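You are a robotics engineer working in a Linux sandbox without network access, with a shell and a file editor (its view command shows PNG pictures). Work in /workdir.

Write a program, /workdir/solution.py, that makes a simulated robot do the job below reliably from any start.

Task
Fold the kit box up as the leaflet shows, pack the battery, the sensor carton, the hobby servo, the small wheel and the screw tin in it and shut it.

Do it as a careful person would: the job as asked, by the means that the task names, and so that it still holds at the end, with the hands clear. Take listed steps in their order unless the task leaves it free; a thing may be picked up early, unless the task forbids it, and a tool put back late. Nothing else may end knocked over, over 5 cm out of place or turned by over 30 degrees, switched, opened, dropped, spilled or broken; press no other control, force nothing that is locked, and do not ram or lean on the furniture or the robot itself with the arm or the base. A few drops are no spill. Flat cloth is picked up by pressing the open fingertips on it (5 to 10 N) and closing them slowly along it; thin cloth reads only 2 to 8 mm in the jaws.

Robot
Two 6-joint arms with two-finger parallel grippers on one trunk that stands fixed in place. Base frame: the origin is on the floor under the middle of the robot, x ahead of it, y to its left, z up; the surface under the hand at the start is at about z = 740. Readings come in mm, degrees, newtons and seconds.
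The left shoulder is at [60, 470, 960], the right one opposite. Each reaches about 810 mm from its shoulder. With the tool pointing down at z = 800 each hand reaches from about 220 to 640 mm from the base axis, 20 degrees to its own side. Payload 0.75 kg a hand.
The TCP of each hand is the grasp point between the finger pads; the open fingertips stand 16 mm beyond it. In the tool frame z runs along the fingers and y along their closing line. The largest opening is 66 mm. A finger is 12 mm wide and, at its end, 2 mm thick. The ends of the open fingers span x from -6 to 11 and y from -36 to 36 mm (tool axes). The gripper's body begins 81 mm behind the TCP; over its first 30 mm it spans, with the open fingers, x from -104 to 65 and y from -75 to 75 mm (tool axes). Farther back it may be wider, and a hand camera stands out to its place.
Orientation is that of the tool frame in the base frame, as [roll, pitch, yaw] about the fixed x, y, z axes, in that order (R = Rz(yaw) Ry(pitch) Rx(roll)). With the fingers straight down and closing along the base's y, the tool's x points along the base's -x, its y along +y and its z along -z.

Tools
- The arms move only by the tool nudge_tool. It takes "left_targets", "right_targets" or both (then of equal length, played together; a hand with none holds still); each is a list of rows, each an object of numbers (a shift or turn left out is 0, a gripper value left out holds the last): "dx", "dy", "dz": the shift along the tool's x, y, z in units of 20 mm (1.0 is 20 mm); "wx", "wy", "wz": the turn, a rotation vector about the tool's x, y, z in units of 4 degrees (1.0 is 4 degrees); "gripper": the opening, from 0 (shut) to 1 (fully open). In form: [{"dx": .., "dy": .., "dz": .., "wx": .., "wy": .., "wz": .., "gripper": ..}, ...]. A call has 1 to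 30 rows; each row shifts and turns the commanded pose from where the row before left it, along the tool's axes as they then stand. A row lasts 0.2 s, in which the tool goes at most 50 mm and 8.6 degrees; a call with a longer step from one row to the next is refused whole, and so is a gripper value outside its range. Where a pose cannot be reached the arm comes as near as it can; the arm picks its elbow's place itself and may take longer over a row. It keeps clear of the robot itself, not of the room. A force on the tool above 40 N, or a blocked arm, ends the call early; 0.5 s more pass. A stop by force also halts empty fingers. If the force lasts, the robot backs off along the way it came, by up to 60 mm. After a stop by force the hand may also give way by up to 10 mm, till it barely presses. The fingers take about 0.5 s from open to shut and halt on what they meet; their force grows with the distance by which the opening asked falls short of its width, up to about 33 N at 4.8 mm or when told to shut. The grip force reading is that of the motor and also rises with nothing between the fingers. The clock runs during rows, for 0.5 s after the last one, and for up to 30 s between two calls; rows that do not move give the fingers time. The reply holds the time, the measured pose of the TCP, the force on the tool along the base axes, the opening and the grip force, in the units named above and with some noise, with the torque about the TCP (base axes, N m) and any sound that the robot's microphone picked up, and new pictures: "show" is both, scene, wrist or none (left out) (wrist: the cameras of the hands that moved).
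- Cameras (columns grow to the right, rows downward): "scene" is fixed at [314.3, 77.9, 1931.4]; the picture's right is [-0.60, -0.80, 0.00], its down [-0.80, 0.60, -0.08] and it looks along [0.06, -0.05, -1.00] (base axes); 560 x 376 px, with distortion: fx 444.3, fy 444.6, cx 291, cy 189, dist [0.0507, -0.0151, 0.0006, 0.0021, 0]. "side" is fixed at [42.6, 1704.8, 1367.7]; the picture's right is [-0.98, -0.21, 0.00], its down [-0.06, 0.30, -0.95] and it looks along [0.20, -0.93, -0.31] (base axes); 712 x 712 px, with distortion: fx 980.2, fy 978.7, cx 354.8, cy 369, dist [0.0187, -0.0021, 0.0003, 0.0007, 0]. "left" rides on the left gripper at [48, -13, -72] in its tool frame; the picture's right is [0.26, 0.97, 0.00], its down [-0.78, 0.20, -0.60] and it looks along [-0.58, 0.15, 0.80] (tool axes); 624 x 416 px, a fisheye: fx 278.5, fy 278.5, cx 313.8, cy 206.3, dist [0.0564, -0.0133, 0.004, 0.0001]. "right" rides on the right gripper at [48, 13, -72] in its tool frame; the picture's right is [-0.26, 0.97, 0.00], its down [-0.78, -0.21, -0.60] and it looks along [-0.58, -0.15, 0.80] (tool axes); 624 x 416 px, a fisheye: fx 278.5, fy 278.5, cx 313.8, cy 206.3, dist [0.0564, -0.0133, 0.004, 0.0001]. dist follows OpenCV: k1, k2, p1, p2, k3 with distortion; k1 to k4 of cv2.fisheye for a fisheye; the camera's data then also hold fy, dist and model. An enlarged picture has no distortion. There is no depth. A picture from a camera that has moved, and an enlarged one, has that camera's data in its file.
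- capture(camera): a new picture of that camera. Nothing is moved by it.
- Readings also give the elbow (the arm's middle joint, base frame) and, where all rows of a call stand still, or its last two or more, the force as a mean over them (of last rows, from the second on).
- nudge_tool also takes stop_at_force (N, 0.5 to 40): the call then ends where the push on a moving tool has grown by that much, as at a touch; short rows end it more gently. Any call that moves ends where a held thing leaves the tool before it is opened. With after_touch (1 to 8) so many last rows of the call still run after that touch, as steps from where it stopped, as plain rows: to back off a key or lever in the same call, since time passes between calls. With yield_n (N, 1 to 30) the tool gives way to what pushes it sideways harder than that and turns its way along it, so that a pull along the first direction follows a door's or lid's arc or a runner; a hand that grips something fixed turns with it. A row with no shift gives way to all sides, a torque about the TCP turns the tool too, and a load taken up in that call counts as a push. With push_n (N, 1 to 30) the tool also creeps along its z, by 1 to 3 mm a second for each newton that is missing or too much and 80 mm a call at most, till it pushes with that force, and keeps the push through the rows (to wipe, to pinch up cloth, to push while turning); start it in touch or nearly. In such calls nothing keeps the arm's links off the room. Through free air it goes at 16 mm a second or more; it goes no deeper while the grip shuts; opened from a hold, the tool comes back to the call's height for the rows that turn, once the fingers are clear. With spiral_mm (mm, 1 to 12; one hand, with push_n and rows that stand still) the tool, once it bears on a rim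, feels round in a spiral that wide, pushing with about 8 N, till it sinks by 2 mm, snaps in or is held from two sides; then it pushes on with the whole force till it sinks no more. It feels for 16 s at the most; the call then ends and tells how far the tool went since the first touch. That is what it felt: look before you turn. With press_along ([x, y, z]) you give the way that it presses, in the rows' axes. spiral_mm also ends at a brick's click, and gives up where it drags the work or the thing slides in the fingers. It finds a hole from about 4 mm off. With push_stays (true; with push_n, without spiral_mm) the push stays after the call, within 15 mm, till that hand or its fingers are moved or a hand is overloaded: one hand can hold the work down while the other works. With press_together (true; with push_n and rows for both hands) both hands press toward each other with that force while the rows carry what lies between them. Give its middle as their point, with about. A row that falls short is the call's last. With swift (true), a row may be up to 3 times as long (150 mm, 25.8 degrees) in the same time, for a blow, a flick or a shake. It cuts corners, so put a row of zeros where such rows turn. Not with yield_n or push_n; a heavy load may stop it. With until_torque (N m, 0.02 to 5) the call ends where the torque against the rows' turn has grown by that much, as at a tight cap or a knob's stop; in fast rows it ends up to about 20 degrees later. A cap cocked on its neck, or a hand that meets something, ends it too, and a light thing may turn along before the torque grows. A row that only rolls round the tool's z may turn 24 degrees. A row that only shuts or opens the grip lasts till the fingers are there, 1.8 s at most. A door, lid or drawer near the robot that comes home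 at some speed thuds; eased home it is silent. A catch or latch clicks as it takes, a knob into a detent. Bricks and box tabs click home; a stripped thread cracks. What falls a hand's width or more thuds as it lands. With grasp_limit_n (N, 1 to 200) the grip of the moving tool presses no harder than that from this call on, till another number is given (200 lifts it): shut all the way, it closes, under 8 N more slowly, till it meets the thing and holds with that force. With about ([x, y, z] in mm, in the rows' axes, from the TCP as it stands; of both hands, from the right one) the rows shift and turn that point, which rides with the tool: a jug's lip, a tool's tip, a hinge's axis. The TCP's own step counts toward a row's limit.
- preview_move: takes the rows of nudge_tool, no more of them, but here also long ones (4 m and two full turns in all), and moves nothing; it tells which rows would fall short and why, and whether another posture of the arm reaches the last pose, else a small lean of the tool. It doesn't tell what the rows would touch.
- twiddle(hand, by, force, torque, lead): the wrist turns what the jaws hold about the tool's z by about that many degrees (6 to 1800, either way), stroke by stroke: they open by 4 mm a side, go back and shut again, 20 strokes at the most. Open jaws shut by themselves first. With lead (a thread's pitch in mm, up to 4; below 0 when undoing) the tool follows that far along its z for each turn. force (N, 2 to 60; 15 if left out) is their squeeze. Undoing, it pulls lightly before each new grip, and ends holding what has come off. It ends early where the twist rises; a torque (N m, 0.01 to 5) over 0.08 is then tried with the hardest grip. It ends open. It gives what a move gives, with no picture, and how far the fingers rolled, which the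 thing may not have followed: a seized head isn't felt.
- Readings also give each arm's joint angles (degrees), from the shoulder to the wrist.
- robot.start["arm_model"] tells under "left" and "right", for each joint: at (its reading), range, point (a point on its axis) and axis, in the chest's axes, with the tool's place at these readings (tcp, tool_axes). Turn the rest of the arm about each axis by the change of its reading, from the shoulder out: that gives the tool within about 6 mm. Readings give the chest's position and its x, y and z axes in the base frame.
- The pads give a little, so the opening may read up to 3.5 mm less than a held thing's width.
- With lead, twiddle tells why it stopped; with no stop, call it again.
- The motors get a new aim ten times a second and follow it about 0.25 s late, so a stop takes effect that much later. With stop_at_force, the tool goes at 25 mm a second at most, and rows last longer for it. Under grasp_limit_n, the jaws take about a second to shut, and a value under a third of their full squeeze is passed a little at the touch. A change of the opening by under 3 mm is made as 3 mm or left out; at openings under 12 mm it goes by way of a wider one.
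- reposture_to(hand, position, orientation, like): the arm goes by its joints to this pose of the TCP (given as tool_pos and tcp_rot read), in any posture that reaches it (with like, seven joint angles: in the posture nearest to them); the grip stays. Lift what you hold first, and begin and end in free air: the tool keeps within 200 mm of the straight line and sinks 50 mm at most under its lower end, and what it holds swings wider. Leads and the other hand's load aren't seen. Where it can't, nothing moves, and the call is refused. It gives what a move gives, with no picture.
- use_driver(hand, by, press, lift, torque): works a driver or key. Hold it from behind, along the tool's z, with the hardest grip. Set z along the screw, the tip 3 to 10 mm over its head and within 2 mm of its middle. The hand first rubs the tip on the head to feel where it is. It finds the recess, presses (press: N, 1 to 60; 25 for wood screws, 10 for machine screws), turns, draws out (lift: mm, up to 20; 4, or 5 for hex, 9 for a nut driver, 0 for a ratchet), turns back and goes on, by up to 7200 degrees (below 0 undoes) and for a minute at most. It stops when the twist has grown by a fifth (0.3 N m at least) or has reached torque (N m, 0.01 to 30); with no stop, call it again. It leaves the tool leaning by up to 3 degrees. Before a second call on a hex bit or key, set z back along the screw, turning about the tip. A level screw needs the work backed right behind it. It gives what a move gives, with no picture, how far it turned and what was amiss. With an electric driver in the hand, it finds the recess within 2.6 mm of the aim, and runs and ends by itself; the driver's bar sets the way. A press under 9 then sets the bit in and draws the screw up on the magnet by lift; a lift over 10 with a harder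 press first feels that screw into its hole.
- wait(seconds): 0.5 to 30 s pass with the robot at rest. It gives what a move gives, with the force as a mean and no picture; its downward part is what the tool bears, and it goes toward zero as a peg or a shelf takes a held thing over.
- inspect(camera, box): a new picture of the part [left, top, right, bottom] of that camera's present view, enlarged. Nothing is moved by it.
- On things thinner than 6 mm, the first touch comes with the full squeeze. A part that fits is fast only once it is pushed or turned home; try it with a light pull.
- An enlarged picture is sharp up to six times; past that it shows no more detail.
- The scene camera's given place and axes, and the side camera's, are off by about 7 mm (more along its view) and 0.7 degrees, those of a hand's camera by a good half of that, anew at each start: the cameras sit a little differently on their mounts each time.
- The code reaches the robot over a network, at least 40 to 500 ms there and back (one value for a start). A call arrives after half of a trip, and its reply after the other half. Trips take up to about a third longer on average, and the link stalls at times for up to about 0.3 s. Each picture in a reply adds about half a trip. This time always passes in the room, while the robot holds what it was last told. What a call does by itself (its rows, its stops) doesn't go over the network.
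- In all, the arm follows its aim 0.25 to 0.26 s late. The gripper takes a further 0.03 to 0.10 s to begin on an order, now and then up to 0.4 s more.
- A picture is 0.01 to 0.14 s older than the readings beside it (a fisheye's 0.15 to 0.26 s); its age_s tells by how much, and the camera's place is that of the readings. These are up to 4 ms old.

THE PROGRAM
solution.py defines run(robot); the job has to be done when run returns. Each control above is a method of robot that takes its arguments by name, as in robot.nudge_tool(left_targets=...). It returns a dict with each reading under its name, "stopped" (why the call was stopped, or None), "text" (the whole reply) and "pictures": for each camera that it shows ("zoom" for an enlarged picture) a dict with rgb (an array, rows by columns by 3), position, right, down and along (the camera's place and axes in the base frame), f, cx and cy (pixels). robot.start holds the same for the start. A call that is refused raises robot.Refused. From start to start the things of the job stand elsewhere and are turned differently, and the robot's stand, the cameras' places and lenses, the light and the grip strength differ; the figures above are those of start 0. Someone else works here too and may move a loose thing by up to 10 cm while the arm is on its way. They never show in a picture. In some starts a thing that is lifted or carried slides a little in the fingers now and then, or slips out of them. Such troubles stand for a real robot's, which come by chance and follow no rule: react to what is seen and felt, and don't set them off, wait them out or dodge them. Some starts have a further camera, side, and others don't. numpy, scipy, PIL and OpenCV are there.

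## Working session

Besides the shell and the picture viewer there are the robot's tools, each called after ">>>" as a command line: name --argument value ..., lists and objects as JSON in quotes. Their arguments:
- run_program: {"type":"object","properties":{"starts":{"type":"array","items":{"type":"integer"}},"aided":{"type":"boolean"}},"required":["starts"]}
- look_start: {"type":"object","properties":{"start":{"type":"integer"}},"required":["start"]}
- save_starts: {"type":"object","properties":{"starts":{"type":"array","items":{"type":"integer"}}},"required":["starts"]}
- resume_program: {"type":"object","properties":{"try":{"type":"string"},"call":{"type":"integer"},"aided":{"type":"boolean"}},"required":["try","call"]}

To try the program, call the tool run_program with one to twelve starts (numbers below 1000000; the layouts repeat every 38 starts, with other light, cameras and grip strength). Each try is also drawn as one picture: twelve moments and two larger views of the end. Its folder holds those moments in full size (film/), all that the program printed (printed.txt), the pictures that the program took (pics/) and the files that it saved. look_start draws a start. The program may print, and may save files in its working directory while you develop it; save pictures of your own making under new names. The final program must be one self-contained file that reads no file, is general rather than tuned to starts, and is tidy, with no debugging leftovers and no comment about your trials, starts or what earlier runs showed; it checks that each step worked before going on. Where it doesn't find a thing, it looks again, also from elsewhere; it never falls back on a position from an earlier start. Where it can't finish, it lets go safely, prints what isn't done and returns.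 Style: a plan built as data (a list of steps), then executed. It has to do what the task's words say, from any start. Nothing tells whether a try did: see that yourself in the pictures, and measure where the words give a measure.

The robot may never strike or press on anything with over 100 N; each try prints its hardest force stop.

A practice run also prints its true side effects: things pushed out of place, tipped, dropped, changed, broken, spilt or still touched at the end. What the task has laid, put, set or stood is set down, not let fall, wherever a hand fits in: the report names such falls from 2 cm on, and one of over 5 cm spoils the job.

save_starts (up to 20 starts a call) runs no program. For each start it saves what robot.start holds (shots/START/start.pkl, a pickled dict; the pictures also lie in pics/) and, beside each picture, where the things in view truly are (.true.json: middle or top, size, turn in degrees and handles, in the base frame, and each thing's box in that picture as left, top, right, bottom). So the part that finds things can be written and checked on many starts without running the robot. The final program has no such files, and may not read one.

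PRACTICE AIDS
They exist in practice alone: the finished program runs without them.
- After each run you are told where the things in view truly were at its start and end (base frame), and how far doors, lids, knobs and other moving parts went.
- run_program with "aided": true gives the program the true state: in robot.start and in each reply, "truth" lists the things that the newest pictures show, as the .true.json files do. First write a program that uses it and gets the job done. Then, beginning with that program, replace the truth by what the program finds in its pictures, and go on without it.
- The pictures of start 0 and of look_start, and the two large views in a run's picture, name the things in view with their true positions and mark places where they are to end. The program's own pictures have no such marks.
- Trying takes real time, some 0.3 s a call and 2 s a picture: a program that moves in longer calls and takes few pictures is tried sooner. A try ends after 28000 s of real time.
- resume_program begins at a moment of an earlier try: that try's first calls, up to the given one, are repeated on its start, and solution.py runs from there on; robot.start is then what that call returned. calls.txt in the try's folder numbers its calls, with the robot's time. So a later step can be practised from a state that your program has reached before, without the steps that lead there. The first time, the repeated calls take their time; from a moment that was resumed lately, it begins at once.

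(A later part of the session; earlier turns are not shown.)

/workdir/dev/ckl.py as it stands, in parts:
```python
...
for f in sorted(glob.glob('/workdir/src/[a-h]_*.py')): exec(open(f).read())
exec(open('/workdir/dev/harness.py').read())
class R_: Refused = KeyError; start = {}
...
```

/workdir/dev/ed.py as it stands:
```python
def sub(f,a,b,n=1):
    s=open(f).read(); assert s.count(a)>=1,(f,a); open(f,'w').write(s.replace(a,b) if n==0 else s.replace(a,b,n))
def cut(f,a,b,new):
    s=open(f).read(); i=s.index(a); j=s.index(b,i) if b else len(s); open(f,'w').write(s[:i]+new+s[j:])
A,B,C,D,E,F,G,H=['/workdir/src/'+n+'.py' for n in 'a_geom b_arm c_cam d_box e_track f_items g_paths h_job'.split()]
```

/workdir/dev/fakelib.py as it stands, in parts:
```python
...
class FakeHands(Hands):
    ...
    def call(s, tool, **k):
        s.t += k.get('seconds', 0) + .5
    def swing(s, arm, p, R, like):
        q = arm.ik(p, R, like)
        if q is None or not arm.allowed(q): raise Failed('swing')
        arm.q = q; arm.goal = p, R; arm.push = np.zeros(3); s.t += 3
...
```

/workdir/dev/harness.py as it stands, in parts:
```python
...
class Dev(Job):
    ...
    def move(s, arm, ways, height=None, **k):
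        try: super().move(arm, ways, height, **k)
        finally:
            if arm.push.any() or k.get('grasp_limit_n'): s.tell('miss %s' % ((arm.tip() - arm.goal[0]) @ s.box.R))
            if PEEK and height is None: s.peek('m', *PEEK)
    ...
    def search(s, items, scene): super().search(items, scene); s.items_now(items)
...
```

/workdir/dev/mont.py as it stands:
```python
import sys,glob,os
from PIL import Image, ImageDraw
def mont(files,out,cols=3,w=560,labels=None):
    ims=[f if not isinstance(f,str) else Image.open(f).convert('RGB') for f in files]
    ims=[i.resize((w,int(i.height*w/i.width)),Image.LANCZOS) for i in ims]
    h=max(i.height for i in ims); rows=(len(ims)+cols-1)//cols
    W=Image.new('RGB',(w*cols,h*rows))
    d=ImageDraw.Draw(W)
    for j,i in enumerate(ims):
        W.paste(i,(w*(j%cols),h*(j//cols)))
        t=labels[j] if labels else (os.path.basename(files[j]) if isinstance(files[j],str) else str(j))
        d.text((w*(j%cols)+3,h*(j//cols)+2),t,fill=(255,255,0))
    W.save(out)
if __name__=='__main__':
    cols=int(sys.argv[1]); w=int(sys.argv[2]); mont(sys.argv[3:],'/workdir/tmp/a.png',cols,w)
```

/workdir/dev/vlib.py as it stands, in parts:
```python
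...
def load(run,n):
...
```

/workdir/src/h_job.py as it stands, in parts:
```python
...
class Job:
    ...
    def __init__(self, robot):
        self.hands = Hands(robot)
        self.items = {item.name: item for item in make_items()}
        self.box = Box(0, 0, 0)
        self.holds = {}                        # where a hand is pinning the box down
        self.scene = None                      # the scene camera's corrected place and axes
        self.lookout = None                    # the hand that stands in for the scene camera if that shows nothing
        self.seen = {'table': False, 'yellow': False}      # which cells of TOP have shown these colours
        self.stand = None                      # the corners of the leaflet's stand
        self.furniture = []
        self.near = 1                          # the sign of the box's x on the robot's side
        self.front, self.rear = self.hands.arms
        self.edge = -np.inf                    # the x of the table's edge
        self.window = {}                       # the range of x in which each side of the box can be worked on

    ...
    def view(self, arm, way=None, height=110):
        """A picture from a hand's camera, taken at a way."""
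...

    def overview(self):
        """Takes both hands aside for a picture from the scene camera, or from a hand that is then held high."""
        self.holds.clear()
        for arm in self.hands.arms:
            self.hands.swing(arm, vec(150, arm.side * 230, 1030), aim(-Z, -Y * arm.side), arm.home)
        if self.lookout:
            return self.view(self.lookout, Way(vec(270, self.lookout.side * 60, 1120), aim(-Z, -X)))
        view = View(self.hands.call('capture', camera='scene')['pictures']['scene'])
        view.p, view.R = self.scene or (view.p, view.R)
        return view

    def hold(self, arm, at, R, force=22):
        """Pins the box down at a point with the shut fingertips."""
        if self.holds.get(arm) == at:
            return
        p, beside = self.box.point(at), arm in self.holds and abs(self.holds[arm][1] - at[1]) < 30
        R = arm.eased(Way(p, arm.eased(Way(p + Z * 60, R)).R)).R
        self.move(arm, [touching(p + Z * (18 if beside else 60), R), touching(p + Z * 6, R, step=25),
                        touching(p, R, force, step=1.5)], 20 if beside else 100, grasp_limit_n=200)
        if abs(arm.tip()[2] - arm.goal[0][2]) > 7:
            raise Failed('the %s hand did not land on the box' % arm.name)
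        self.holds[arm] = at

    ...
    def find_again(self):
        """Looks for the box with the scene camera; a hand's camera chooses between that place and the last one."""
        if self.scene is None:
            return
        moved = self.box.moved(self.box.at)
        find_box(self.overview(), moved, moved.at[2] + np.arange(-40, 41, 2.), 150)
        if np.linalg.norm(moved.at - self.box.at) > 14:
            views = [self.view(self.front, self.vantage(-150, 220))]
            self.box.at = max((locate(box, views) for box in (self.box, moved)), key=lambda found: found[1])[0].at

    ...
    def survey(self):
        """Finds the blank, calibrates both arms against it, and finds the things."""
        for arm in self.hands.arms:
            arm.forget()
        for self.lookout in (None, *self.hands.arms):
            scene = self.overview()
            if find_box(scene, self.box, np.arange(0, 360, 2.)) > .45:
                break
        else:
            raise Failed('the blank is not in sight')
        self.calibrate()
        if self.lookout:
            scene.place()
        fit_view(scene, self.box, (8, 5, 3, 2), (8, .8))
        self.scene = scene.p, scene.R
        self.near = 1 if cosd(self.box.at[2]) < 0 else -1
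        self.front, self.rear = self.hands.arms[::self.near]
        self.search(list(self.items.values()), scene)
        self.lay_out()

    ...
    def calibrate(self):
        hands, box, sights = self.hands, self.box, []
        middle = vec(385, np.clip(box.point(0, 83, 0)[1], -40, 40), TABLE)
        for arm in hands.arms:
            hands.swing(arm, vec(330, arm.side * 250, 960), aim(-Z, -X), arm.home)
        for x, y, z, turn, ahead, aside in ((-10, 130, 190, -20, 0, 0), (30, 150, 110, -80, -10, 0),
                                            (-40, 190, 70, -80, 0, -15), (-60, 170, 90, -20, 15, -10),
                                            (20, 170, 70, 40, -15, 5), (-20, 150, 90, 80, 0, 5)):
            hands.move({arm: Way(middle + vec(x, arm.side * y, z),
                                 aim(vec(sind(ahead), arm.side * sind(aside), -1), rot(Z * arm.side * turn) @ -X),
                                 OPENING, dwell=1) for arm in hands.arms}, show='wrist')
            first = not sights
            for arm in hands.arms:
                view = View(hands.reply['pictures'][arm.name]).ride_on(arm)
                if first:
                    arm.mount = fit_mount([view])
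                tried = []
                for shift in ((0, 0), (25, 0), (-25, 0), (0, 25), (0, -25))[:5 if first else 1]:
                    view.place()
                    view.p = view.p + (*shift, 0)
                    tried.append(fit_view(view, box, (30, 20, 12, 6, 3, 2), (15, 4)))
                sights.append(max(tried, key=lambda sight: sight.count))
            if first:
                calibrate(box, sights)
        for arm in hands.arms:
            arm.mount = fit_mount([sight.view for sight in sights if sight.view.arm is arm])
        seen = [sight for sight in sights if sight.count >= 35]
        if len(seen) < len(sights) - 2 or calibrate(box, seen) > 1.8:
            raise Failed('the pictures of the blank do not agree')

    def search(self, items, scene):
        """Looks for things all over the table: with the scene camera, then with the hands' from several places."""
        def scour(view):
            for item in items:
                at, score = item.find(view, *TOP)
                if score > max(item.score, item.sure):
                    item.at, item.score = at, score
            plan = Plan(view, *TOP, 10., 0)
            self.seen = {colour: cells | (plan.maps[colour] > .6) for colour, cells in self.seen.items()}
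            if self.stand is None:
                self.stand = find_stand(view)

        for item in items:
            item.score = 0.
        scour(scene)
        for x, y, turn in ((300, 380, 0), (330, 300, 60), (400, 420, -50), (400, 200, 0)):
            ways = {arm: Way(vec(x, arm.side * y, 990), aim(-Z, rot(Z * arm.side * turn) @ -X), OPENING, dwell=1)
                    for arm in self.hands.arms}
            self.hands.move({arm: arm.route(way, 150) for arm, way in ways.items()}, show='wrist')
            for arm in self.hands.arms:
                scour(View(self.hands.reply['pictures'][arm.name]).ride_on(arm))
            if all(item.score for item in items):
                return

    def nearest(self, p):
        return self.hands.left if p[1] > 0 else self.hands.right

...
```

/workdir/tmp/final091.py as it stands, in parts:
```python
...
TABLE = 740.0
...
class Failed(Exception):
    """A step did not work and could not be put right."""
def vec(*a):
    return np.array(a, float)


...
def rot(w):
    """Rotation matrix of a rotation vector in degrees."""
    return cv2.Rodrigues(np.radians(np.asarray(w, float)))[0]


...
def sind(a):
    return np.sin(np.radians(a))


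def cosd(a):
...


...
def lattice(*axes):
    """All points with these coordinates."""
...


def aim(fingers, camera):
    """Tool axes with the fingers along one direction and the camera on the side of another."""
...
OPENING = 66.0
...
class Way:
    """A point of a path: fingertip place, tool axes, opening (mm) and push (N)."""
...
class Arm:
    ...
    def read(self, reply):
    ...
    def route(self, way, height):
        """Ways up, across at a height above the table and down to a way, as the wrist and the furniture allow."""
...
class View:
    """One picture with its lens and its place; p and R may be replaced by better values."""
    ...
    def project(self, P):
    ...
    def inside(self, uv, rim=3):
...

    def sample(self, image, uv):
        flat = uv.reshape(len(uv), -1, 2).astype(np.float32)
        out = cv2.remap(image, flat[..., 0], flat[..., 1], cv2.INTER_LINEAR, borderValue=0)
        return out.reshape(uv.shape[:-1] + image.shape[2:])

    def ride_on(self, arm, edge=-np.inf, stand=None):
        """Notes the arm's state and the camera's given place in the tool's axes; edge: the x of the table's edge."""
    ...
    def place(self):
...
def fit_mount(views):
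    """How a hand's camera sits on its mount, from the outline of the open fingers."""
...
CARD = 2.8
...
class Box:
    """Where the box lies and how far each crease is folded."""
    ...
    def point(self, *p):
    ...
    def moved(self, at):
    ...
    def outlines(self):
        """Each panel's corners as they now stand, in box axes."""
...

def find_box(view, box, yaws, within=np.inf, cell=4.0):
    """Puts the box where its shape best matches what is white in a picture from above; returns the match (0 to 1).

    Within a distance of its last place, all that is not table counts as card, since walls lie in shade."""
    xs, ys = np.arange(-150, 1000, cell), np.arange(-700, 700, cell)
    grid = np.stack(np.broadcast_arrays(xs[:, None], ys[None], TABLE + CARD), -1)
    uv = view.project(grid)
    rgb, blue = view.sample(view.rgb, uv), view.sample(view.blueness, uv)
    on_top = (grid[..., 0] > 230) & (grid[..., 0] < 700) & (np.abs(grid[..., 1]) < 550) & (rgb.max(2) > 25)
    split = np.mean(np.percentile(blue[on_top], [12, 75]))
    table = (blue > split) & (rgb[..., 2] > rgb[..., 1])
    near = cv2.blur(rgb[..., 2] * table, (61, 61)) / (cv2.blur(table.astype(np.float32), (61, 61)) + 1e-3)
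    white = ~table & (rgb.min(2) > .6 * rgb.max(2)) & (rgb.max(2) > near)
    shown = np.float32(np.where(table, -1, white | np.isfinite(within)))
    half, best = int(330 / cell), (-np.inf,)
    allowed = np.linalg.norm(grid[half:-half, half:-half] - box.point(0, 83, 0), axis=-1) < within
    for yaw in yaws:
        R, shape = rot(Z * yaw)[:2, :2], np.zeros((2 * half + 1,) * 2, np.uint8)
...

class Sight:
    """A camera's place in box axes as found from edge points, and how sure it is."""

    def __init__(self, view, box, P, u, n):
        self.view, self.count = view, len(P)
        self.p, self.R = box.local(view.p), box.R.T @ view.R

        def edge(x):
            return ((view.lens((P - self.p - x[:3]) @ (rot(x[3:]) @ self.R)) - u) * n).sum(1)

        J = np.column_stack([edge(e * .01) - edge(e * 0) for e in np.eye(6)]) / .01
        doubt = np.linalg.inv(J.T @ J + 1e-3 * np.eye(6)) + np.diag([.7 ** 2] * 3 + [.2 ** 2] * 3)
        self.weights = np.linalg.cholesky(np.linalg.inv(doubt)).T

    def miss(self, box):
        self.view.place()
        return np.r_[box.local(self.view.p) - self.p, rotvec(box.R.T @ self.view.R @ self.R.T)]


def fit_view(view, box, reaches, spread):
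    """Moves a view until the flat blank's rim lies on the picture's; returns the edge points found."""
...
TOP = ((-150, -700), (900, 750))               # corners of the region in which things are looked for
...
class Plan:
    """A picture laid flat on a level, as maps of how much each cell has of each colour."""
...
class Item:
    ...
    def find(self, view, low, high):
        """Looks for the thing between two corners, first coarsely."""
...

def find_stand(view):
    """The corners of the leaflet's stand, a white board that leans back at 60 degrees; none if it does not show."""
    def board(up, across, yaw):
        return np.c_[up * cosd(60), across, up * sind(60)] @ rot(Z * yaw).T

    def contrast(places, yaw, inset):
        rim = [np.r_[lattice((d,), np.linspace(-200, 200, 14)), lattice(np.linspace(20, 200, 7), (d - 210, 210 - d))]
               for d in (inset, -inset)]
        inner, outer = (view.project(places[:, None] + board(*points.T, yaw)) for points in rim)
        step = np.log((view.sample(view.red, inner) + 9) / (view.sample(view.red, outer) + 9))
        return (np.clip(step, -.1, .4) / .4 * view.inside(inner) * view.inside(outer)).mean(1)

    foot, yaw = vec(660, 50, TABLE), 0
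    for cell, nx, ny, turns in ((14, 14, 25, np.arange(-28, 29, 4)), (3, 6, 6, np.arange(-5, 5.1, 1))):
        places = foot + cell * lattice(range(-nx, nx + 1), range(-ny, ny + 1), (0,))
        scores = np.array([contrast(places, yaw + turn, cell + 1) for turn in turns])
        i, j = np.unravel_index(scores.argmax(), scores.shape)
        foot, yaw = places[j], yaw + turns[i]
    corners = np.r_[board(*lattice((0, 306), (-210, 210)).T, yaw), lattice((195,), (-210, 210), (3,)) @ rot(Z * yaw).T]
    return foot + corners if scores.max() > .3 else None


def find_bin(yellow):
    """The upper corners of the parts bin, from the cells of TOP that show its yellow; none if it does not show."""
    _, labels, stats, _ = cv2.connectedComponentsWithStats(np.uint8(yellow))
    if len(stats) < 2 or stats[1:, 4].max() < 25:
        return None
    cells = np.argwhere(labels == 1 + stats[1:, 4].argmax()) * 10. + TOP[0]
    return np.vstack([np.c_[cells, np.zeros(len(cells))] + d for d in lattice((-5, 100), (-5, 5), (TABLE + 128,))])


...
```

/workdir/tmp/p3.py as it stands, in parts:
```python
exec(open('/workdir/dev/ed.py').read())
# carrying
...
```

View /workdir/tmp/a.png

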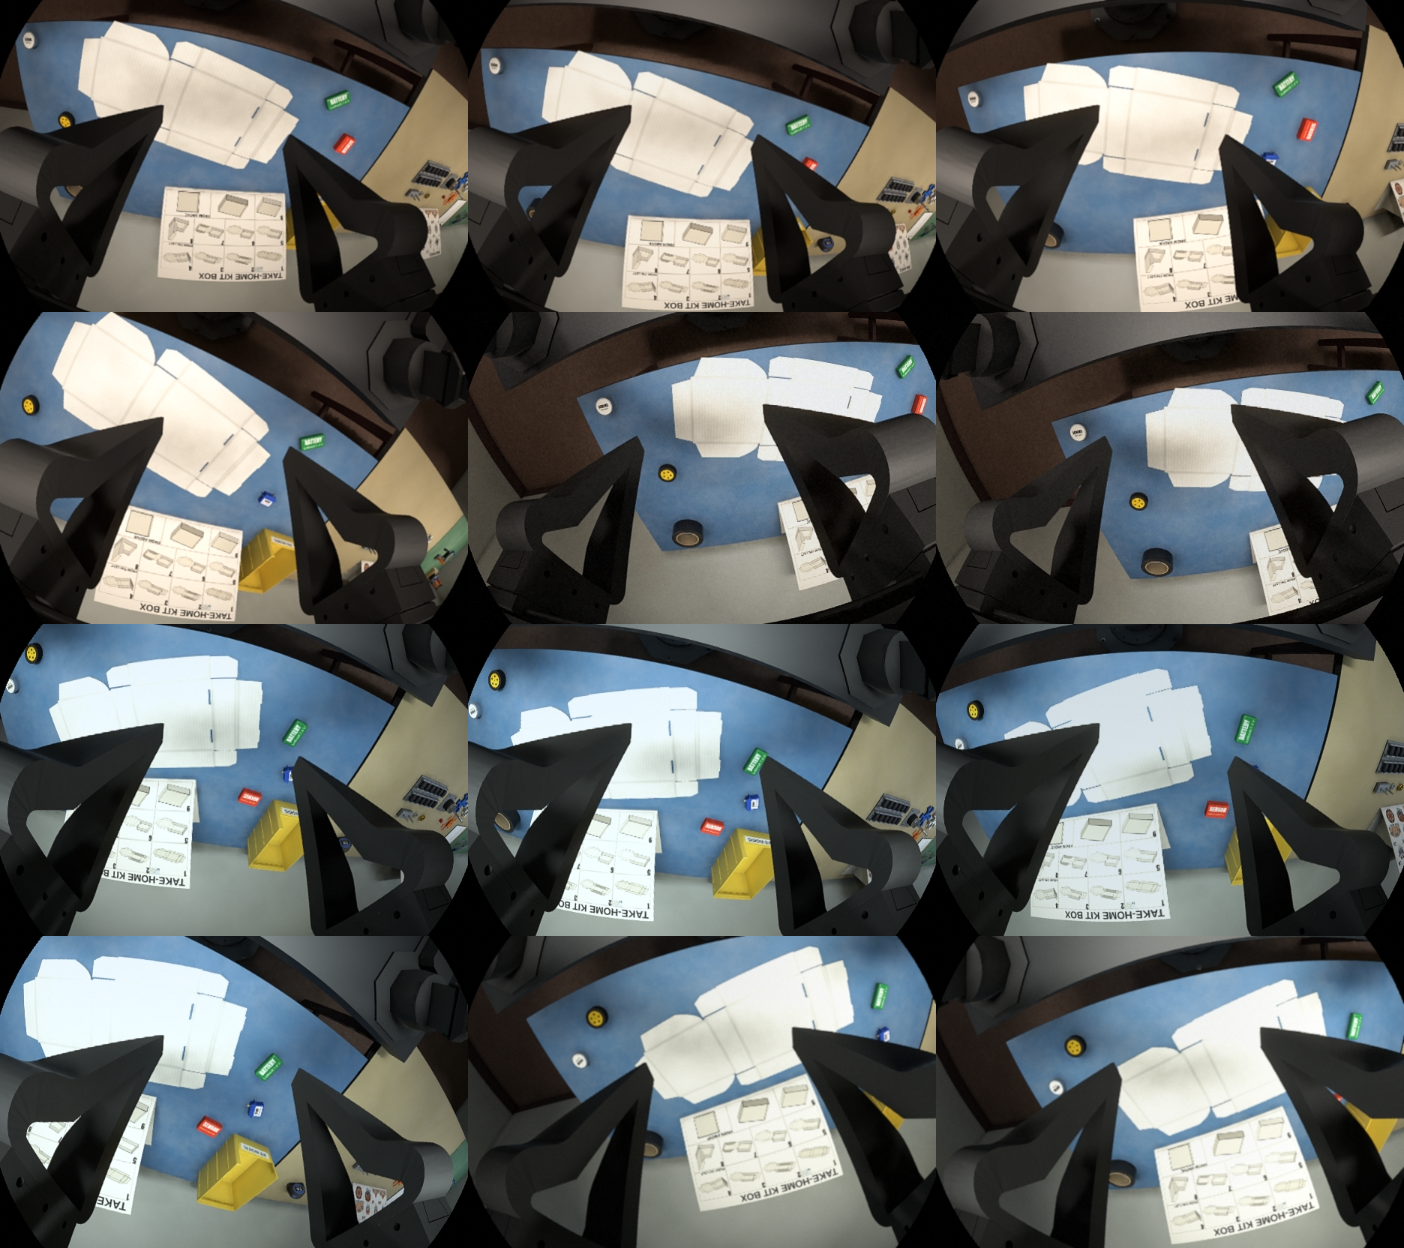

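```bash
cd /workdir; python3 - <<'E'
exec(open('/workdir/dev/ed.py').read())
sub(D, """    on_top = (grid[..., 0] > 230) & (grid[..., 0] < 700) & (np.abs(grid[..., 1]) < 550) & (rgb.max(2) > 25)
""", """    clear = view.sample(view.hidden, uv) < .5
    on_top = (grid[..., 0] > 230) & (grid[..., 0] < 700) & (np.abs(grid[..., 1]) < 550) & (rgb.max(2) > 25) & clear
""")
E
cat > dev/e38.py <<'E'
import sys; sys.path.insert(0,'/workdir/dev')
from vlib import *
for s in (216,1030,1038,1025,1052,1015):
    L,truth=pickle.load(open(f'runs/096_start{s}/lk.pkl','rb'))
    T={t['name']:t for t in truth} if isinstance(truth,list) else truth
    if s==216: print({k:v for k,v in T.items() if 'kit box' in k or 'leaf' in k}.keys(), T.get('kit box'))
    for a,b,pic,p,R,hid in L:
        v=View(pic); v.p,v.R,v.hidden=p,R,hid.astype('f4'); box=Box(0,0,0)
        sc=find_box(v,box,np.arange(0,360,2.))
        st=find_stand(v)
        print(s,a,b,round(float(sc),2),box.at,box.point(0,83,0)[:2], None if st is None else st[:2,:2].ravel())
E
OMP_NUM_THREADS=1 python3 dev/e38.py
```

```text
dict_keys(['kit box', 'kit box inside', 'kit box right front ear', 'kit box wall top', 'kit box front wall', 'kit box inner wall', 'kit box right side', 'kit box right lid wing', 'kit box right back ear', 'kit box lid', 'kit box back wall', 'kit box lid flap', 'kit box left lid wing', 'kit box left back ear']) {'name': 'kit box', 'centre': [471.0, 143.0, 741.0], 'size': [183.0, 193.0, 3.0], 'yaw': 168.0, 'tilt': 0, 'foot_top_z': [740.0, 743.0]}
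216 left (270, 120, 1130, 0, 0) 0.76 [456.4 105.7 170. ] [442.  24.] [751.1   5.9 670.9 418.1]
216 left (250, 120, 1120, -8, 0) 0.68 [456.4 109.7 170. ] [442.  28.] [752.5  -5.8 679.5 407.8]
216 left (300, 130, 1120, -8, -15) 0.69 [456.4 105.7 170. ] [442.  24.] [759.7   1.6 672.3 412.4]
216 left (300, 130, 1120, -8, 15) 0.78 [464.4 109.7 170. ] [450.  28.] [766.5  -2.8 693.5 410.8]
216 right (270, 120, 1130, 0, 0) 0.66 [486.1 136.5 166. ] [466.  56.] [775.3   6.1 760.7 425.9]
216 right (250, 120, 1120, -8, 0) 0.6 [482.1 132.5 166. ] [462.  52.] [ 463.1 -375.4  528.9   39.4]
216 right (300, 130, 1120, -8, -15) 0.43 [482.1 136.5 166. ] [462.  56.] [775.5  14.2 848.5 427.8]
216 right (300, 130, 1120, -8, 15) 0.64 [482.1 132.5 166. ] [462.  52.] None
1030 left (270, 120, 1130, 0, 0) 0.68 [425.9   4.5 194. ] [446. -76.] [572.9 -82.9 457.1 320.9]
1030 left (250, 120, 1120, -8, 0) 0.62 [423.1   3.8 196. ] [446. -76.] [ 648.3 -316.2  611.7  102.2]
1030 left (300, 130, 1120, -8, -15) 0.64 [429.9   4.5 194. ] [450. -76.] [ 696.2 -320.6  601.8   88.6]
1030 left (300, 130, 1120, -8, 15) 0.7 [429.9   4.5 194. ] [450. -76.] [610.7  50.1 625.3 469.9]
1030 right (270, 120, 1130, 0, 0) 0.79 [413.9  28.5 194. ] [434. -52.] [ 658.1 -298.1  577.9  114.1]
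1030 right (250, 120, 1120, -8, 0) 0.71 [409.9  28.5 194. ] [430. -52.] [ 657.5 -307.8  584.5  105.8]
1030 right (300, 130, 1120, -8, -15) 0.74 [413.9  28.5 194. ] [434. -52.] [ 666.5 -302.8  593.5  110.8]
1030 right (300, 130, 1120, -8, 15) 0.77 [417.9  32.5 194. ] [438. -48.] [ 670.1 -299.1  589.9  113.1]
1038 left (270, 120, 1130, 0, 0) 0.81 [383.3  41.2 168. ] [366. -40.] [ 551.1 -257.9  666.9  145.9]
1038 left (250, 120, 1120, -8, 0) 0.76 [379.3  49.2 168. ] [362. -32.] [ 545.6 -247.8  668.4  153.8]
1038 left (300, 130, 1120, -8, -15) 0.75 [379.3  45.2 168. ] [362. -36.] [ 553.6 -251.8  676.4  149.8]
1038 left (300, 130, 1120, -8, 15) 0.69 [383.3  45.2 168. ] [366. -36.] [ 557.6 -258.8  666.4  146.8]
1038 right (270, 120, 1130, 0, 0) 0.73 [376.4  45.7 170. ] [362. -36.] [ 541.4 -237.4  738.6  133.4]
1038 right (250, 120, 1120, -8, 0) 0.67 [376.4  49.7 170. ] [362. -32.] [ 559.8 -243.6  654.2  165.6]
1038 right (300, 130, 1120, -8, -15) 0.69 [376.4  49.7 170. ] [362. -32.] [ 559.8 -240.6  654.2  168.6]
1038 right (300, 130, 1120, -8, 15) 0.65 [372.4  45.7 170. ] [358. -36.] [ 452.3 -452.7  609.7  -63.3]
1025 left (270, 120, 1130, 0, 0) 0.62 [370.8 -44.9 144. ] [ 322. -112.] [ 593.  -310.8  637.   106.8]
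1025 left (250, 120, 1120, -8, 0) 0.65 [370.8 -44.9 144. ] [ 322. -112.] [466.4 -27.5 495.6 391.5]
1025 left (300, 130, 1120, -8, -15) 0.64 [370.8 -40.9 144. ] [ 322. -108.] [ 809.1 -309.7  938.9   89.7]
1025 left (300, 130, 1120, -8, 15) 0.5 [378.8 -44.9 144. ] [ 330. -112.] [660.8  48.2 559.2 455.8]
1025 right (270, 120, 1130, 0, 0) 0.63 [392.4  -7.2 146. ] [346. -76.] [ 598.8 -265.   657.2  151. ]
1025 right (250, 120, 1120, -8, 0) 0.6 [384.4 -11.2 146. ] [338. -80.] [ 589.5 -270.8  662.5  142.8]
1025 right (300, 130, 1120, -8, -15) 0.61 [392.4 -11.2 146. ] [346. -80.] [ 594.9 -266.1  675.1  146.1]
1025 right (300, 130, 1120, -8, 15) 0.6 [388.4  -7.2 146. ] [342. -76.] [ 601.  -268.8  645.   148.8]
1052 left (270, 120, 1130, 0, 0) 0.71 [456.4 121.7 170. ] [442.  40.] [738.5  16.2 665.5 429.8]
1052 left (250, 120, 1120, -8, 0) 0.59 [452.4 125.7 170. ] [438.  44.] [737.1  19.9 656.9 432.1]
1052 left (300, 130, 1120, -8, -15) 0.66 [456.4 121.7 170. ] [442.  40.] [751.1  14.9 670.9 427.1]
1052 left (300, 130, 1120, -8, 15) 0.73 [456.4 121.7 170. ] [442.  40.] [745.9  -1.4 680.1 413.4]
1052 right (270, 120, 1130, 0, 0) 0.67 [486.1 144.5 166. ] [466.  64.] [798.9   9.6 733.1 424.4]
1052 right (250, 120, 1120, -8, 0) 0.59 [486.1 140.5 166. ] [466.  60.] [793.2   7.  734.8 423. ]
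1052 right (300, 130, 1120, -8, -15) 0.62 [486.1 140.5 166. ] [466.  60.] [787.3  11.8 750.7 430.2]
1052 right (300, 130, 1120, -8, 15) 0.68 [490.1 144.5 166. ] [470.  64.] [ 536.4 -455.4  587.6  -38.6]
1015 left (270, 120, 1130, 0, 0) 0.66 [474.4  62.  160. ] [446. -16.] [ 714.3 -138.4  801.7  272.4]
1015 left (250, 120, 1120, -8, 0) 0.54 [469.1  61.  158. ] [438. -16.] [ 678.8 -210.6  773.2  198.6]
1015 left (300, 130, 1120, -8, -15) 0.61 [474.4  62.  160. ] [446. -16.] [ 699.8 -208.6  794.2  200.6]
1015 left (300, 130, 1120, -8, 15) 0.69 [478.4  62.  160. ] [450. -16.] [540.4  25.2 417.6 426.8]
1015 right (270, 120, 1130, 0, 0) 0.51 [534.4  70.  160. ] [506.  -8.] [ 799.8 -215.6  894.2  193.6]
1015 right (250, 120, 1120, -8, 0) 0.38 [530.4  66.  160. ] [502. -12.] [ 781.6 -211.8  890.4  193.8]
1015 right (300, 130, 1120, -8, -15) 0.5 [530.4  66.  160. ] [502. -12.] [ 786.8 -219.6  881.2  189.6]
1015 right (300, 130, 1120, -8, 15) 0.58 [526.4  66.  160. ] [498. -12.] [ 779.2 -214.8  880.8  192.8]
```

```bash
cd /workdir; cat dev/harness.py; cat dev/ed.py; cat dev/fakeall.sh; sed -n 1,60p dev/fake.py
```

```text
# ================================================================ dev harness (not in the final program)
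import json, pickle, time, os, traceback
from PIL import Image
np.set_printoptions(precision=1, suppress=True, linewidth=200)
_out = open('out.txt', 'w')
def say(*a): print(*a, file=_out, flush=True)
NAMES = {'front': 'front wall', 'top': 'wall top', 'inner': 'inner wall', 'back': 'back wall', 'lid': 'lid', 'flap': 'lid flap'}
for _s, _w in ((1, 'right'), (-1, 'left')):
    NAMES.update({('side', _s): _w + ' side', ('front ear', _s): _w + ' front ear', ('back ear', _s): _w + ' back ear', ('wing', _s): _w + ' lid wing'})
def short(name): return name if isinstance(name, str) else ('R' if name[1] > 0 else 'L') + ''.join(w[0] for w in name[0].split())
class Spy:
    def __init__(s, robot, n=0):
        s._r = robot; s.start = robot.start; s.Refused = robot.Refused; s.n = n; s.truth = {}; s.fresh = set(); s.log = open('log.jsonl', 'w'); s.note(robot.start); s.last = robot.start; s.tag = ''; s.peak = 0
    def note(s, r):
        if r.get('truth'):
            s.fresh = {t['name'] for t in r['truth']}
            s.truth.update({t['name']: t for t in r['truth']})
    def __getattr__(s, name):
        def f(**k):
            s.n += 1
            try: r = getattr(s._r, name)(**k)
            except s.Refused as e:
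                say(s.n, 'REFUSED', name, e); raise
            s.note(r)
            if 'clock' in r: s.last = r
            d = {a: b for a, b in r.items() if a not in ('pictures', 'text')}
            d['n'] = s.n; d['call'] = name; d['tag'] = s.tag; d['pics'] = list(r.get('pictures') or [])
            if not d['pics']: d.pop('truth', None)
            s.log.write(json.dumps(d, default=str) + '\n'); s.log.flush()
            odd = {a: b for a, b in d.items() if not a.startswith(('left_', 'right_', 'chest', 'clock', 'truth', 'n', 'call', 'tag', 'pics', 'stop')) and 'joints allow' not in a and b and name not in ('inspect', 'capture')}
            if odd: say(s.n, '!!', str(odd)[:200])
            return r
        return f
    def true(s, c):
        n = 'kit box ' + NAMES[c]; return '%.0f' % s.truth[n]['now'] if n in s.fresh else '?'
    def folds(s): return ' '.join('%s=%s' % (short(c), s.true(c)) for c in NAMES if s.true(c) not in ('?', '0', '-0'))
def pack(o):
    t = type(o).__name__
    if t == 'Arm': return ('@arm', o.name)
    if t == 'Hands': return ('@hands', {a.name: dict(a.__dict__) for a in o.arms}, o.clicks)
    if t == 'Item': return ('@item', o.name, o.at, o.score)
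    if t in ('Box', 'View'): return ('@' + t, {k: pack(v) for k, v in o.__dict__.items() if k not in ('rgb', 'red', 'blueness', 'hidden', 'void', 'bare', 'board')})
    if isinstance(o, dict): return {pack(k): pack(v) for k, v in o.items()}
    if isinstance(o, (list, tuple)): return type(o)(pack(v) for v in o)
    return o
def save(job, i):
    spy = job.hands.robot
    pickle.dump((spy.n, i, spy.truth, {k: pack(v) for k, v in job.__dict__.items()}), open('ck_%d.pkl' % spy.n, 'wb'))
def load(robot, path):
    n, i, truth, d = pickle.load(open('/workdir/runs/' + path, 'rb'))
    spy = Spy(robot, n); spy.truth = {**truth, **spy.truth}
    hands = Hands.__new__(Hands); hands.robot = spy; hands.reply = robot.start; hands.clicks = d['hands'][2]
    for name, a in d['hands'][1].items():
        arm = Arm.__new__(Arm); arm.__dict__.update(a); setattr(hands, name, arm)
    hands.arms = hands.left, hands.right
    def un(o):
        if isinstance(o, tuple) and o and isinstance(o[0], str) and o[0].startswith('@'):
            if o[0] == '@arm': return getattr(hands, o[1])
            if o[0] == '@hands': return hands
            if o[0] == '@item':
                x, = [it for it in make_items() if it.name == o[1]]; x.at, x.score = o[2:]; return x
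            c = globals()[o[0][1:]]; x = c.__new__(c); x.__dict__.update({k: un(v) for k, v in o[1].items()}); return x
        if isinstance(o, dict): return {un(k): un(v) for k, v in o.items()}
        if isinstance(o, (list, tuple)): return type(o)(un(v) for v in o)
        return o
    job = Dev.__new__(Dev); job.__dict__.update({k: un(v) for k, v in d.items()})
    return job, i
def overlay(view, box, name):
    im = cv2.resize((255 * (view.rgb / 255) ** .7).astype('u1'), None, fx=1.5, fy=1.5, interpolation=cv2.INTER_LINEAR)
    rims = visible_rims(view, box)
    if rims:
        good, e = colour_edges(view, *rims[2:5], 2.5)
        for a, b, g in zip(rims[2], e, good): cv2.circle(im, tuple(int(c) for c in np.round((a * 1.5 + .25) * 4)), 6, (0, 255, 0) if g and np.linalg.norm(a - b) < 2 else (255, 0, 0), -1, cv2.LINE_AA, 2)
    Image.fromarray(im).save(name, quality=85)
_track = track; _locate = locate; _shares = []; _got = []
def track(*a, **k):
    _shares.append(0); return _track(*a, **k)
def locate(b, views, *a):
    r = _locate(b, views, *a); _got[:] = r
    for v in views: v.place()
    return r
_seen = []
class Dev(Job):
    def view(s, arm, way=None, height=110):
        v = super().view(arm, way, height); spy = s.hands.robot; _seen.append((spy.n, v, set(spy.fresh)))
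        pickle.dump((pack(s.box), [(pack(v), cv2.imencode('.png', v.rgb.astype('u1'))[1])], None, spy.truth, spy.fresh), open('v%03d.pkl' % spy.n, 'wb'))
        return v
    def look(s, arm, *ways, creases=(), folds=None, height=110):
        spy = s.hands.robot; _shares.clear(); _seen.clear(); _got.clear()
        try: super().look(arm, *ways, creases=creases, folds=folds, height=height)
        finally:
            if _got:
                t = spy.truth.get('kit box'); b, share, score = _got; spy.fresh = set().union(*[f for _, _, f in _seen])
                say(','.join(str(n) for n, *_ in _seen), ' look', arm.name[0], b.at, 'err', np.r_[b.at[:2] - t['centre'][:2], wrap(b.at[2] - t['yaw'])] if t else '', 'share %.2f/%d' % (share, len(_shares)), 's%.0f' % score if folds else '', ' '.join('%s=%.0f(%s)' % (short(c), b.fold[c], spy.true(c)) for c in creases), '|', spy.folds() if len(creases) else '')
                for n, v, _ in _seen: overlay(v, b, 'o%03d.jpg' % n)
    def tell(s, tag):
        b = s.box
        say(s.hands.robot.n, '  ', tag, ' | '.join('%s %s F%s w%.0f' % (a.name[0], b.local(a.tip()).round().astype(int), (a.force @ b.R).round().astype(int), a.width) for a in s.hands.arms))
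    def move(s, arm, ways, height=None, **k):
        try: super().move(arm, ways, height, **k)
        finally:
            if arm.push.any() or k.get('grasp_limit_n'): s.tell('miss %s' % ((arm.tip() - arm.goal[0]) @ s.box.R))
            if PEEK and height is None: s.peek('m', *PEEK)
    def gauge_gap(s):
        r = super().gauge_gap(); spy = s.hands.robot; overlay(_seen[-1][1], s.box, 'o%03d.jpg' % spy.n)
        say(spy.n, '  GAP %.0f lid=%.0f(%s)' % (r[0], lid_angle(*r, s.box.fold['flap']), spy.true('lid'))); return r
    def items_now(s, items):
        T = s.hands.robot.truth
        for it in items:
            say(s.hands.robot.n, ' item', it.name, it.at, '%.2f' % it.score, 'true', T[it.name]['centre'] if it.name in T else None, T[it.name]['yaw'] if it.name in T else None)
    def search(s, items, scene): super().search(items, scene); s.items_now(items)
    def overview(s):
        v = super().overview(); Image.fromarray(v.rgb.astype('u1')).save('s%03d.jpg' % s.hands.robot.n); return v
    def find_again(s):
        super().find_again(); say(s.hands.robot.n, '  found again', s.box.at)
    def rake(s, item, arm):
        a = item.at.copy(); super().rake(item, arm); say(s.hands.robot.n, '  RAKE', item.name, a, item.at)
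    def sighted(s, item, view):
        r = super().sighted(item, view); sc = [look.find(view, item.at[:2] - 40, item.at[:2] + 40)[1] for look in {item, item.on_card}]
        T = s.hands.robot.truth; say(s.hands.robot.n, ' sight', item.name, r, item.at, ' '.join('%.2f' % x for x in sorted(sc)), 'in' * s.in_box(item), T[item.name]['centre'] if item.name in T else ''); return r
    def let_go(s):
        s.peek('trouble'); super().let_go()
    def peek(s, tag, at=(0, 30, 25), half=220):
        spy = s.hands.robot
        if not spy.truth: return
        cam = 'side' if 'side' in FIXED else 'scene'
        v = FIXED[cam]; P = s.box.point(at); u = v.project(P); k = half * v.f[0] / np.linalg.norm(P - v.p); W, H = v.size
        box = [int(max(0, u[0] - k)), int(max(0, u[1] - k * H / W)), int(min(W, u[0] + k)), int(min(H, u[1] + k * H / W))]
        if box[2] - box[0] < 20 or box[3] - box[1] < 20: return
        im = spy.inspect(camera=cam, box=box)['pictures']['zoom']['rgb']
        Image.fromarray((255 * (im / 255.) ** .7).astype('u1')).save('p%03d_%s.jpg' % (spy.n, tag), quality=90)
        say(spy.n, '  peek', tag, spy.folds())
FIXED = {}
PEEK = None
def run(robot):
    global RESUME
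    def off(path):
        d = pickle.load(open('/workdir/runs/' + path, 'rb'))[3]['hands'][1]
        return sum(np.linalg.norm(d[a]['reading'][0] - robot.start[a + '_tool_pos']) for a in d)
    if RESUME and robot.start['clock'] > 1:
        RESUME = min(RESUME.split(','), key=off)
        job, first = load(robot, RESUME); FIXED.update(pickle.load(open('/workdir/runs/' + RESUME.split('/')[0] + '/fixed.pkl', 'rb')))
        for c, d in FIXED.items(): FIXED[c] = View.__new__(View); FIXED[c].__dict__.update(d[1])
    else:
        job, first = Dev(Spy(robot)), 0; FIXED.update({c: View(p) for c, p in robot.start['pictures'].items() if c in ('scene', 'side')})
    pickle.dump(pack(FIXED), open('fixed.pkl', 'wb'))
    spy = job.hands.robot
    try:
        for i, (label, step, *args) in list(enumerate(PLAN))[first:LAST]:
            save(job, i); spy.tag = label; say(spy.n, '== %d %s t=%.0f' % (i, label, spy.last['clock']))
            def logged(job, *args):
                try: getattr(job, step.__name__)(*args)
                except Exception as e:
                    if not isinstance(e, Failed): say('CRASH', traceback.format_exc())
                    say(spy.n, 'TROUBLE', e, [f.name for f in traceback.extract_tb(e.__traceback__)][1:]); job.tell('at'); raise
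            if not attempt(job, label, logged, *args):
                say(spy.n, 'GAVE UP', label); return
        save(job, i + 1); job.let_go(); say(spy.n, 'DONE t=%.0f' % spy.last['clock'])
    except Exception:
        say('CRASH', traceback.format_exc())
def sub(f,a,b,n=1):
    s=open(f).read(); assert s.count(a)>=1,(f,a); open(f,'w').write(s.replace(a,b) if n==0 else s.replace(a,b,n))
def cut(f,a,b,new):
    s=open(f).read(); i=s.index(a); j=s.index(b,i) if b else len(s); open(f,'w').write(s[:i]+new+s[j:])
A,B,C,D,E,F,G,H=['/workdir/src/'+n+'.py' for n in 'a_geom b_arm c_cam d_box e_track f_items g_paths h_job'.split()]
cd /workdir; (python3 dev/fake.py $(seq 0 2 37) > tmp/f0.txt & python3 dev/fake.py $(seq 1 2 37) > tmp/f1.txt; wait); grep -h FAILED tmp/f[01].txt | cut -c1-200; cat tmp/f[01].txt | grep -v FAILED | sed 's/.*|| //' | tr ';' '\n' | sed 's/^ //' | sort | uniq -c; echo moves $(cat tmp/f[01].txt | grep -o -- '->' | wc -l)
exec(open('/workdir/dev/fakelib.py').read())
for i in ([int(a) for a in sys.argv[1:]] or range(38)):
    r = R_(); r.start = pickle.load(open(f'/workdir/shots/{i}/start.pkl', 'rb')); job = FakeJob(r, util.truth(i)); times = []
    try:
        for label, step, *args in PLAN:
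            job.hands.tag = label; t = job.hands.t; job.box.loose = []; getattr(job, step.__name__)(*args); times.append(int(job.hands.t - t))
    except Failed as e: print(i, 'FAILED', label, e, [l.lineno for l in traceback.extract_tb(e.__traceback__)])
    print(i, '%ds' % job.hands.t, '; '.join(job.log), '||', '; '.join('%s: %s %.0f' % (*k, v) for k, v in job.hands.worst.items()), flush=True)
    if len(sys.argv) == 2: print(times)
```

```bash
cd /workdir; cp -r src tmp/src096; python3 - <<'E'
exec(open('/workdir/dev/ed.py').read())
sub(C, """    def sample(self, image, uv):""", """    def clear(self, uv):
        return self.inside(uv) & (self.sample(self.hidden, uv) < .5)

    def sample(self, image, uv):""")
cut(D, "def find_box(", "class Sight:", '''def card_map(view, grid, shaded):
    """1 where a picture from above shows card, -1 where it shows table; shaded: all that is not table is card."""
    uv = view.project(grid)
    rgb, blue, clear = view.sample(view.rgb, uv), view.sample(view.blueness, uv), view.clear(uv)
    on_top = (grid[..., 0] > 230) & (grid[..., 0] < 700) & (np.abs(grid[..., 1]) < 550) & (rgb.max(2) > 25) & clear
    split = np.mean(np.percentile(blue[on_top], [12, 75])) if on_top.any() else 0
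    table = (blue > split) & (rgb[..., 2] > rgb[..., 1])
    near = cv2.blur(rgb[..., 2] * table, (61, 61)) / (cv2.blur(table.astype(np.float32), (61, 61)) + 1e-3)
    white = ~table & (rgb.min(2) > .6 * rgb.max(2)) & (rgb.max(2) > near)
    return np.float32(np.where(table, -1, white | shaded) * clear)


def find_box(views, box, yaws, within=np.inf, cell=4.0):
    """Puts the box, within a distance of its last place, where its shape matches best; returns the match (0 to 1)."""
    xs, ys = np.arange(-150, 1000, cell), np.arange(-700, 700, cell)
    grid = np.stack(np.broadcast_arrays(xs[:, None], ys[None], TABLE + CARD), -1)
    maps = [card_map(view, grid, any(box.fold.values())) for view in views]
    half, best = int(330 / cell), (-np.inf,)
    allowed = np.linalg.norm(grid[half:-half, half:-half] - box.point(0, 83, 0), axis=-1) < within
    for yaw in yaws:
        R, shape = rot(Z * yaw)[:2, :2], np.zeros((2 * half + 1,) * 2, np.uint8)
        for outline in box.outlines():
            corners = ((outline[:, :2] - (0, 83)) @ R.T / cell + half)[:, ::-1]
            cv2.fillPoly(shape, [np.round(corners * 16).astype(np.int32)], 1, shift=4)
        ring = cv2.dilate(shape, np.ones((9, 9), np.uint8)) - shape
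        core = cv2.erode(shape, np.ones((9, 9), np.uint8))
        pattern = np.float32(shape - .8 * core - ring.astype(float))
        for shown in maps:
            score = cv2.matchTemplate(shown, pattern, cv2.TM_CCORR) * allowed / np.abs(pattern).sum()
            i, j = np.unravel_index(score.argmax(), score.shape)
            if score[i, j] > best[0]:
                best = score[i, j], vec(xs[i + half], ys[j + half]) - R @ (0, 83), yaw
    box.at = vec(*best[1], best[2])
    return best[0]


''')
cut(F, "def find_stand(", "def find_bin(", '''def find_stand(view):
    """How plainly the leaflet's stand shows, a white board that leans back at 60 degrees, and its corners."""
    def board(up, across, yaw):
        return np.c_[up * cosd(60), across, up * sind(60)] @ rot(Z * yaw).T

    def contrast(places, yaw, inset):
        rim = [np.r_[lattice((d,), np.linspace(-200, 200, 14)), lattice(np.linspace(20, 200, 7), (d - 210, 210 - d))]
               for d in (inset, -inset)]
        inner, outer = (view.project(places[:, None] + board(*points.T, yaw)) for points in rim)
        step = np.log((view.sample(view.red, inner) + 9) / (view.sample(view.red, outer) + 9))
        return (np.clip(step, -.1, .4) / .4 * view.clear(inner) * view.clear(outer)).mean(1)

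    foot, yaw = vec(660, 50, TABLE), 0
    for cell, nx, ny, turns in ((14, 14, 25, np.arange(-28, 29, 4)), (3, 6, 6, np.arange(-5, 5.1, 1))):
        places = foot + cell * lattice(range(-nx, nx + 1), range(-ny, ny + 1), (0,))
        scores = np.array([contrast(places, yaw + turn, cell + 1) for turn in turns])
        i, j = np.unravel_index(scores.argmax(), scores.shape)
        foot, yaw = places[j], yaw + turns[i]
    corners = np.r_[board(*lattice((0, 306), (-210, 210)).T, yaw), lattice((195,), (-210, 210), (3,)) @ rot(Z * yaw).T]
    return scores.max(), foot + corners


''')
sub(H, """        self.lookout = None                    # the hand that stands in for the scene camera if that shows nothing
""", """        self.blind = False                     # whether the scene camera's view is blocked
""")
cut(H, "    def overview(self):", "    def hold(self, arm", '''    def from_above(self, x, y, z, turn):
        """Pictures from both hands, held high at mirrored places."""
        ways = {arm: Way(vec(x, arm.side * y, z), aim(-Z, rot(Z * arm.side * turn) @ -X), OPENING, dwell=1)
                for arm in self.hands.arms}
        self.hands.move({arm: arm.route(way, 150) for arm, way in ways.items()}, show='wrist')
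        return [View(self.hands.reply['pictures'][arm.name]).ride_on(arm) for arm in self.hands.arms]

    def overview(self):
        """Takes both hands aside for a picture from the scene camera; if its view is blocked, the hands take two."""
        self.holds.clear()
        for arm in self.hands.arms:
            self.hands.swing(arm, vec(150, arm.side * 230, 1030), aim(-Z, -Y * arm.side), arm.home)
        if self.blind:
            return self.from_above(270, 130, 1125, 0)
        view = View(self.hands.call('capture', camera='scene')['pictures']['scene'])
        view.p, view.R = self.scene or (view.p, view.R)
        return [view]

''')
sub(H, '"""Looks for the box with the scene camera; a hand', '"""Looks for the box all over the table; a hand')
cut(H, "        for self.lookout in (None, *self.hands.arms):", "        self.near = 1 if", '''        for self.blind in (False, True):
            views = self.overview()
            if find_box(views, self.box, np.arange(0, 360, 2.)) > .45:
                break
        else:
            raise Failed('the blank is not in sight')
        self.calibrate()
        for view in views:
            if view.arm:
                view.place()
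            fit_view(view, self.box, (8, 5, 3, 2), (8, .8))
        self.scene = views[0].p, views[0].R
''')
sub(H, "self.search(list(self.items.values()), scene)", "self.search(list(self.items.values()), views)")
cut(H, "    def search(self, items, scene):", "    def nearest(self, p):", '''    def search(self, items, overview):
        """Looks for things all over the table: in the overview, then with the hands' cameras from several places."""
        def scour(views):
            for view in views:
                for item in items:
                    at, score = item.find(view, *TOP)
                    if score > max(item.score, item.sure):
                        item.at, item.score = at, score
                plan = Plan(view, *TOP, 10., 0)
                self.seen = {colour: cells | (plan.maps[colour] > .6) for colour, cells in self.seen.items()}
            if self.stand is None:
                score, corners = max(map(find_stand, views), key=lambda found: found[0])
                self.stand = corners if score > .3 else None

        for item in items:
            item.score = 0.
        scour(overview)
        for x, y, turn in ((300, 380, 0), (330, 300, 60), (400, 420, -50), (400, 200, 0)):
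            scour(self.from_above(x, y, 990, turn))
            if all(item.score for item in items):
                return

''')
sub(H, """                if first:
                    arm.mount = fit_mount([view])
                tried = []
                for shift in ((0, 0), (25, 0), (-25, 0), (0, 25), (0, -25))[:5 if first else 1]:
""", """                shifts, tried = [(0, 0)], []
                if first:
                    arm.mount, shown = fit_mount([view]), box.moved(box.at)
                    view.place()
                    find_box([view], shown, box.at[2] + np.arange(-8, 9, 2.), 90)
                    shifts += [(25, 0), (-25, 0), (0, 25), (0, -25), (box.origin - shown.origin)[:2]]
                for shift in shifts:
""")
sub('/workdir/dev/harness.py', "v = super().overview(); Image.fromarray(v.rgb.astype('u1'))", "v = super().overview(); Image.fromarray(np.hstack([w.rgb for w in v]).astype('u1'))")
E
cat dev/fakelib.py | grep -n "overview\|search\|survey\|find_box\|find_stand\|lookout" ; grep -ln "find_box\|find_stand" dev/*.py; cat > dev/e39.py <<'E'
import sys,os,pickle,glob,numpy as np
old={}; new={}
for f in sorted(glob.glob('/workdir/tmp/src096/[a-f]_*.py')): exec(open(f).read(),old)
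for f in sorted(glob.glob('/workdir/src/[a-f]_*.py')): exec(open(f).read(),new)
import cv2
np.set_printoptions(precision=1,suppress=True)
fs=sorted(glob.glob('/workdir/runs/091_start*/pics/*_scene.png'))+sorted(glob.glob('/workdir/runs/086_start*/pics/*_scene.png'))+sorted(glob.glob('/workdir/runs/08[0-5]_start*/pics/00?_scene.png'))
import json
seen=set()
for f in fs:
    r=f.split('/')[3]
    if r in seen or f.endswith('000_scene.png'): continue
    seen.add(r)
    try: j=json.load(open(f[:-4]+'.json'))
    except Exception as e: continue
    if len(seen)==1: print(j)
E
python3 dev/e39.py; ls runs/091_start211/pics | head -5
```

```text
52:    def survey(s):
55:        v = View(s.hands.robot.start['pictures']['scene']); pl = Plan(v, *TOP, 10., 0); s.stand = find_stand(v)
dev/e38.py
dev/fakelib.py
dev/replay.py
{'position': [-63.4, 62.5, 1838.2], 'right': [-0.459, -0.8885, 0.0], 'down': [-0.8425, 0.4352, -0.3174], 'along': [0.282, -0.1457, -0.9483], 'f': 389.5, 'cx': 291.0, 'cy': 189.0, 'fy': 389.8, 'dist': [0.0507, -0.0151, 0.0006, 0.0021, 0], 'model': 'radial', 'age_s': 0.089}
000_left.json
000_left.png
000_right.json
000_right.png
000_scene.json
```

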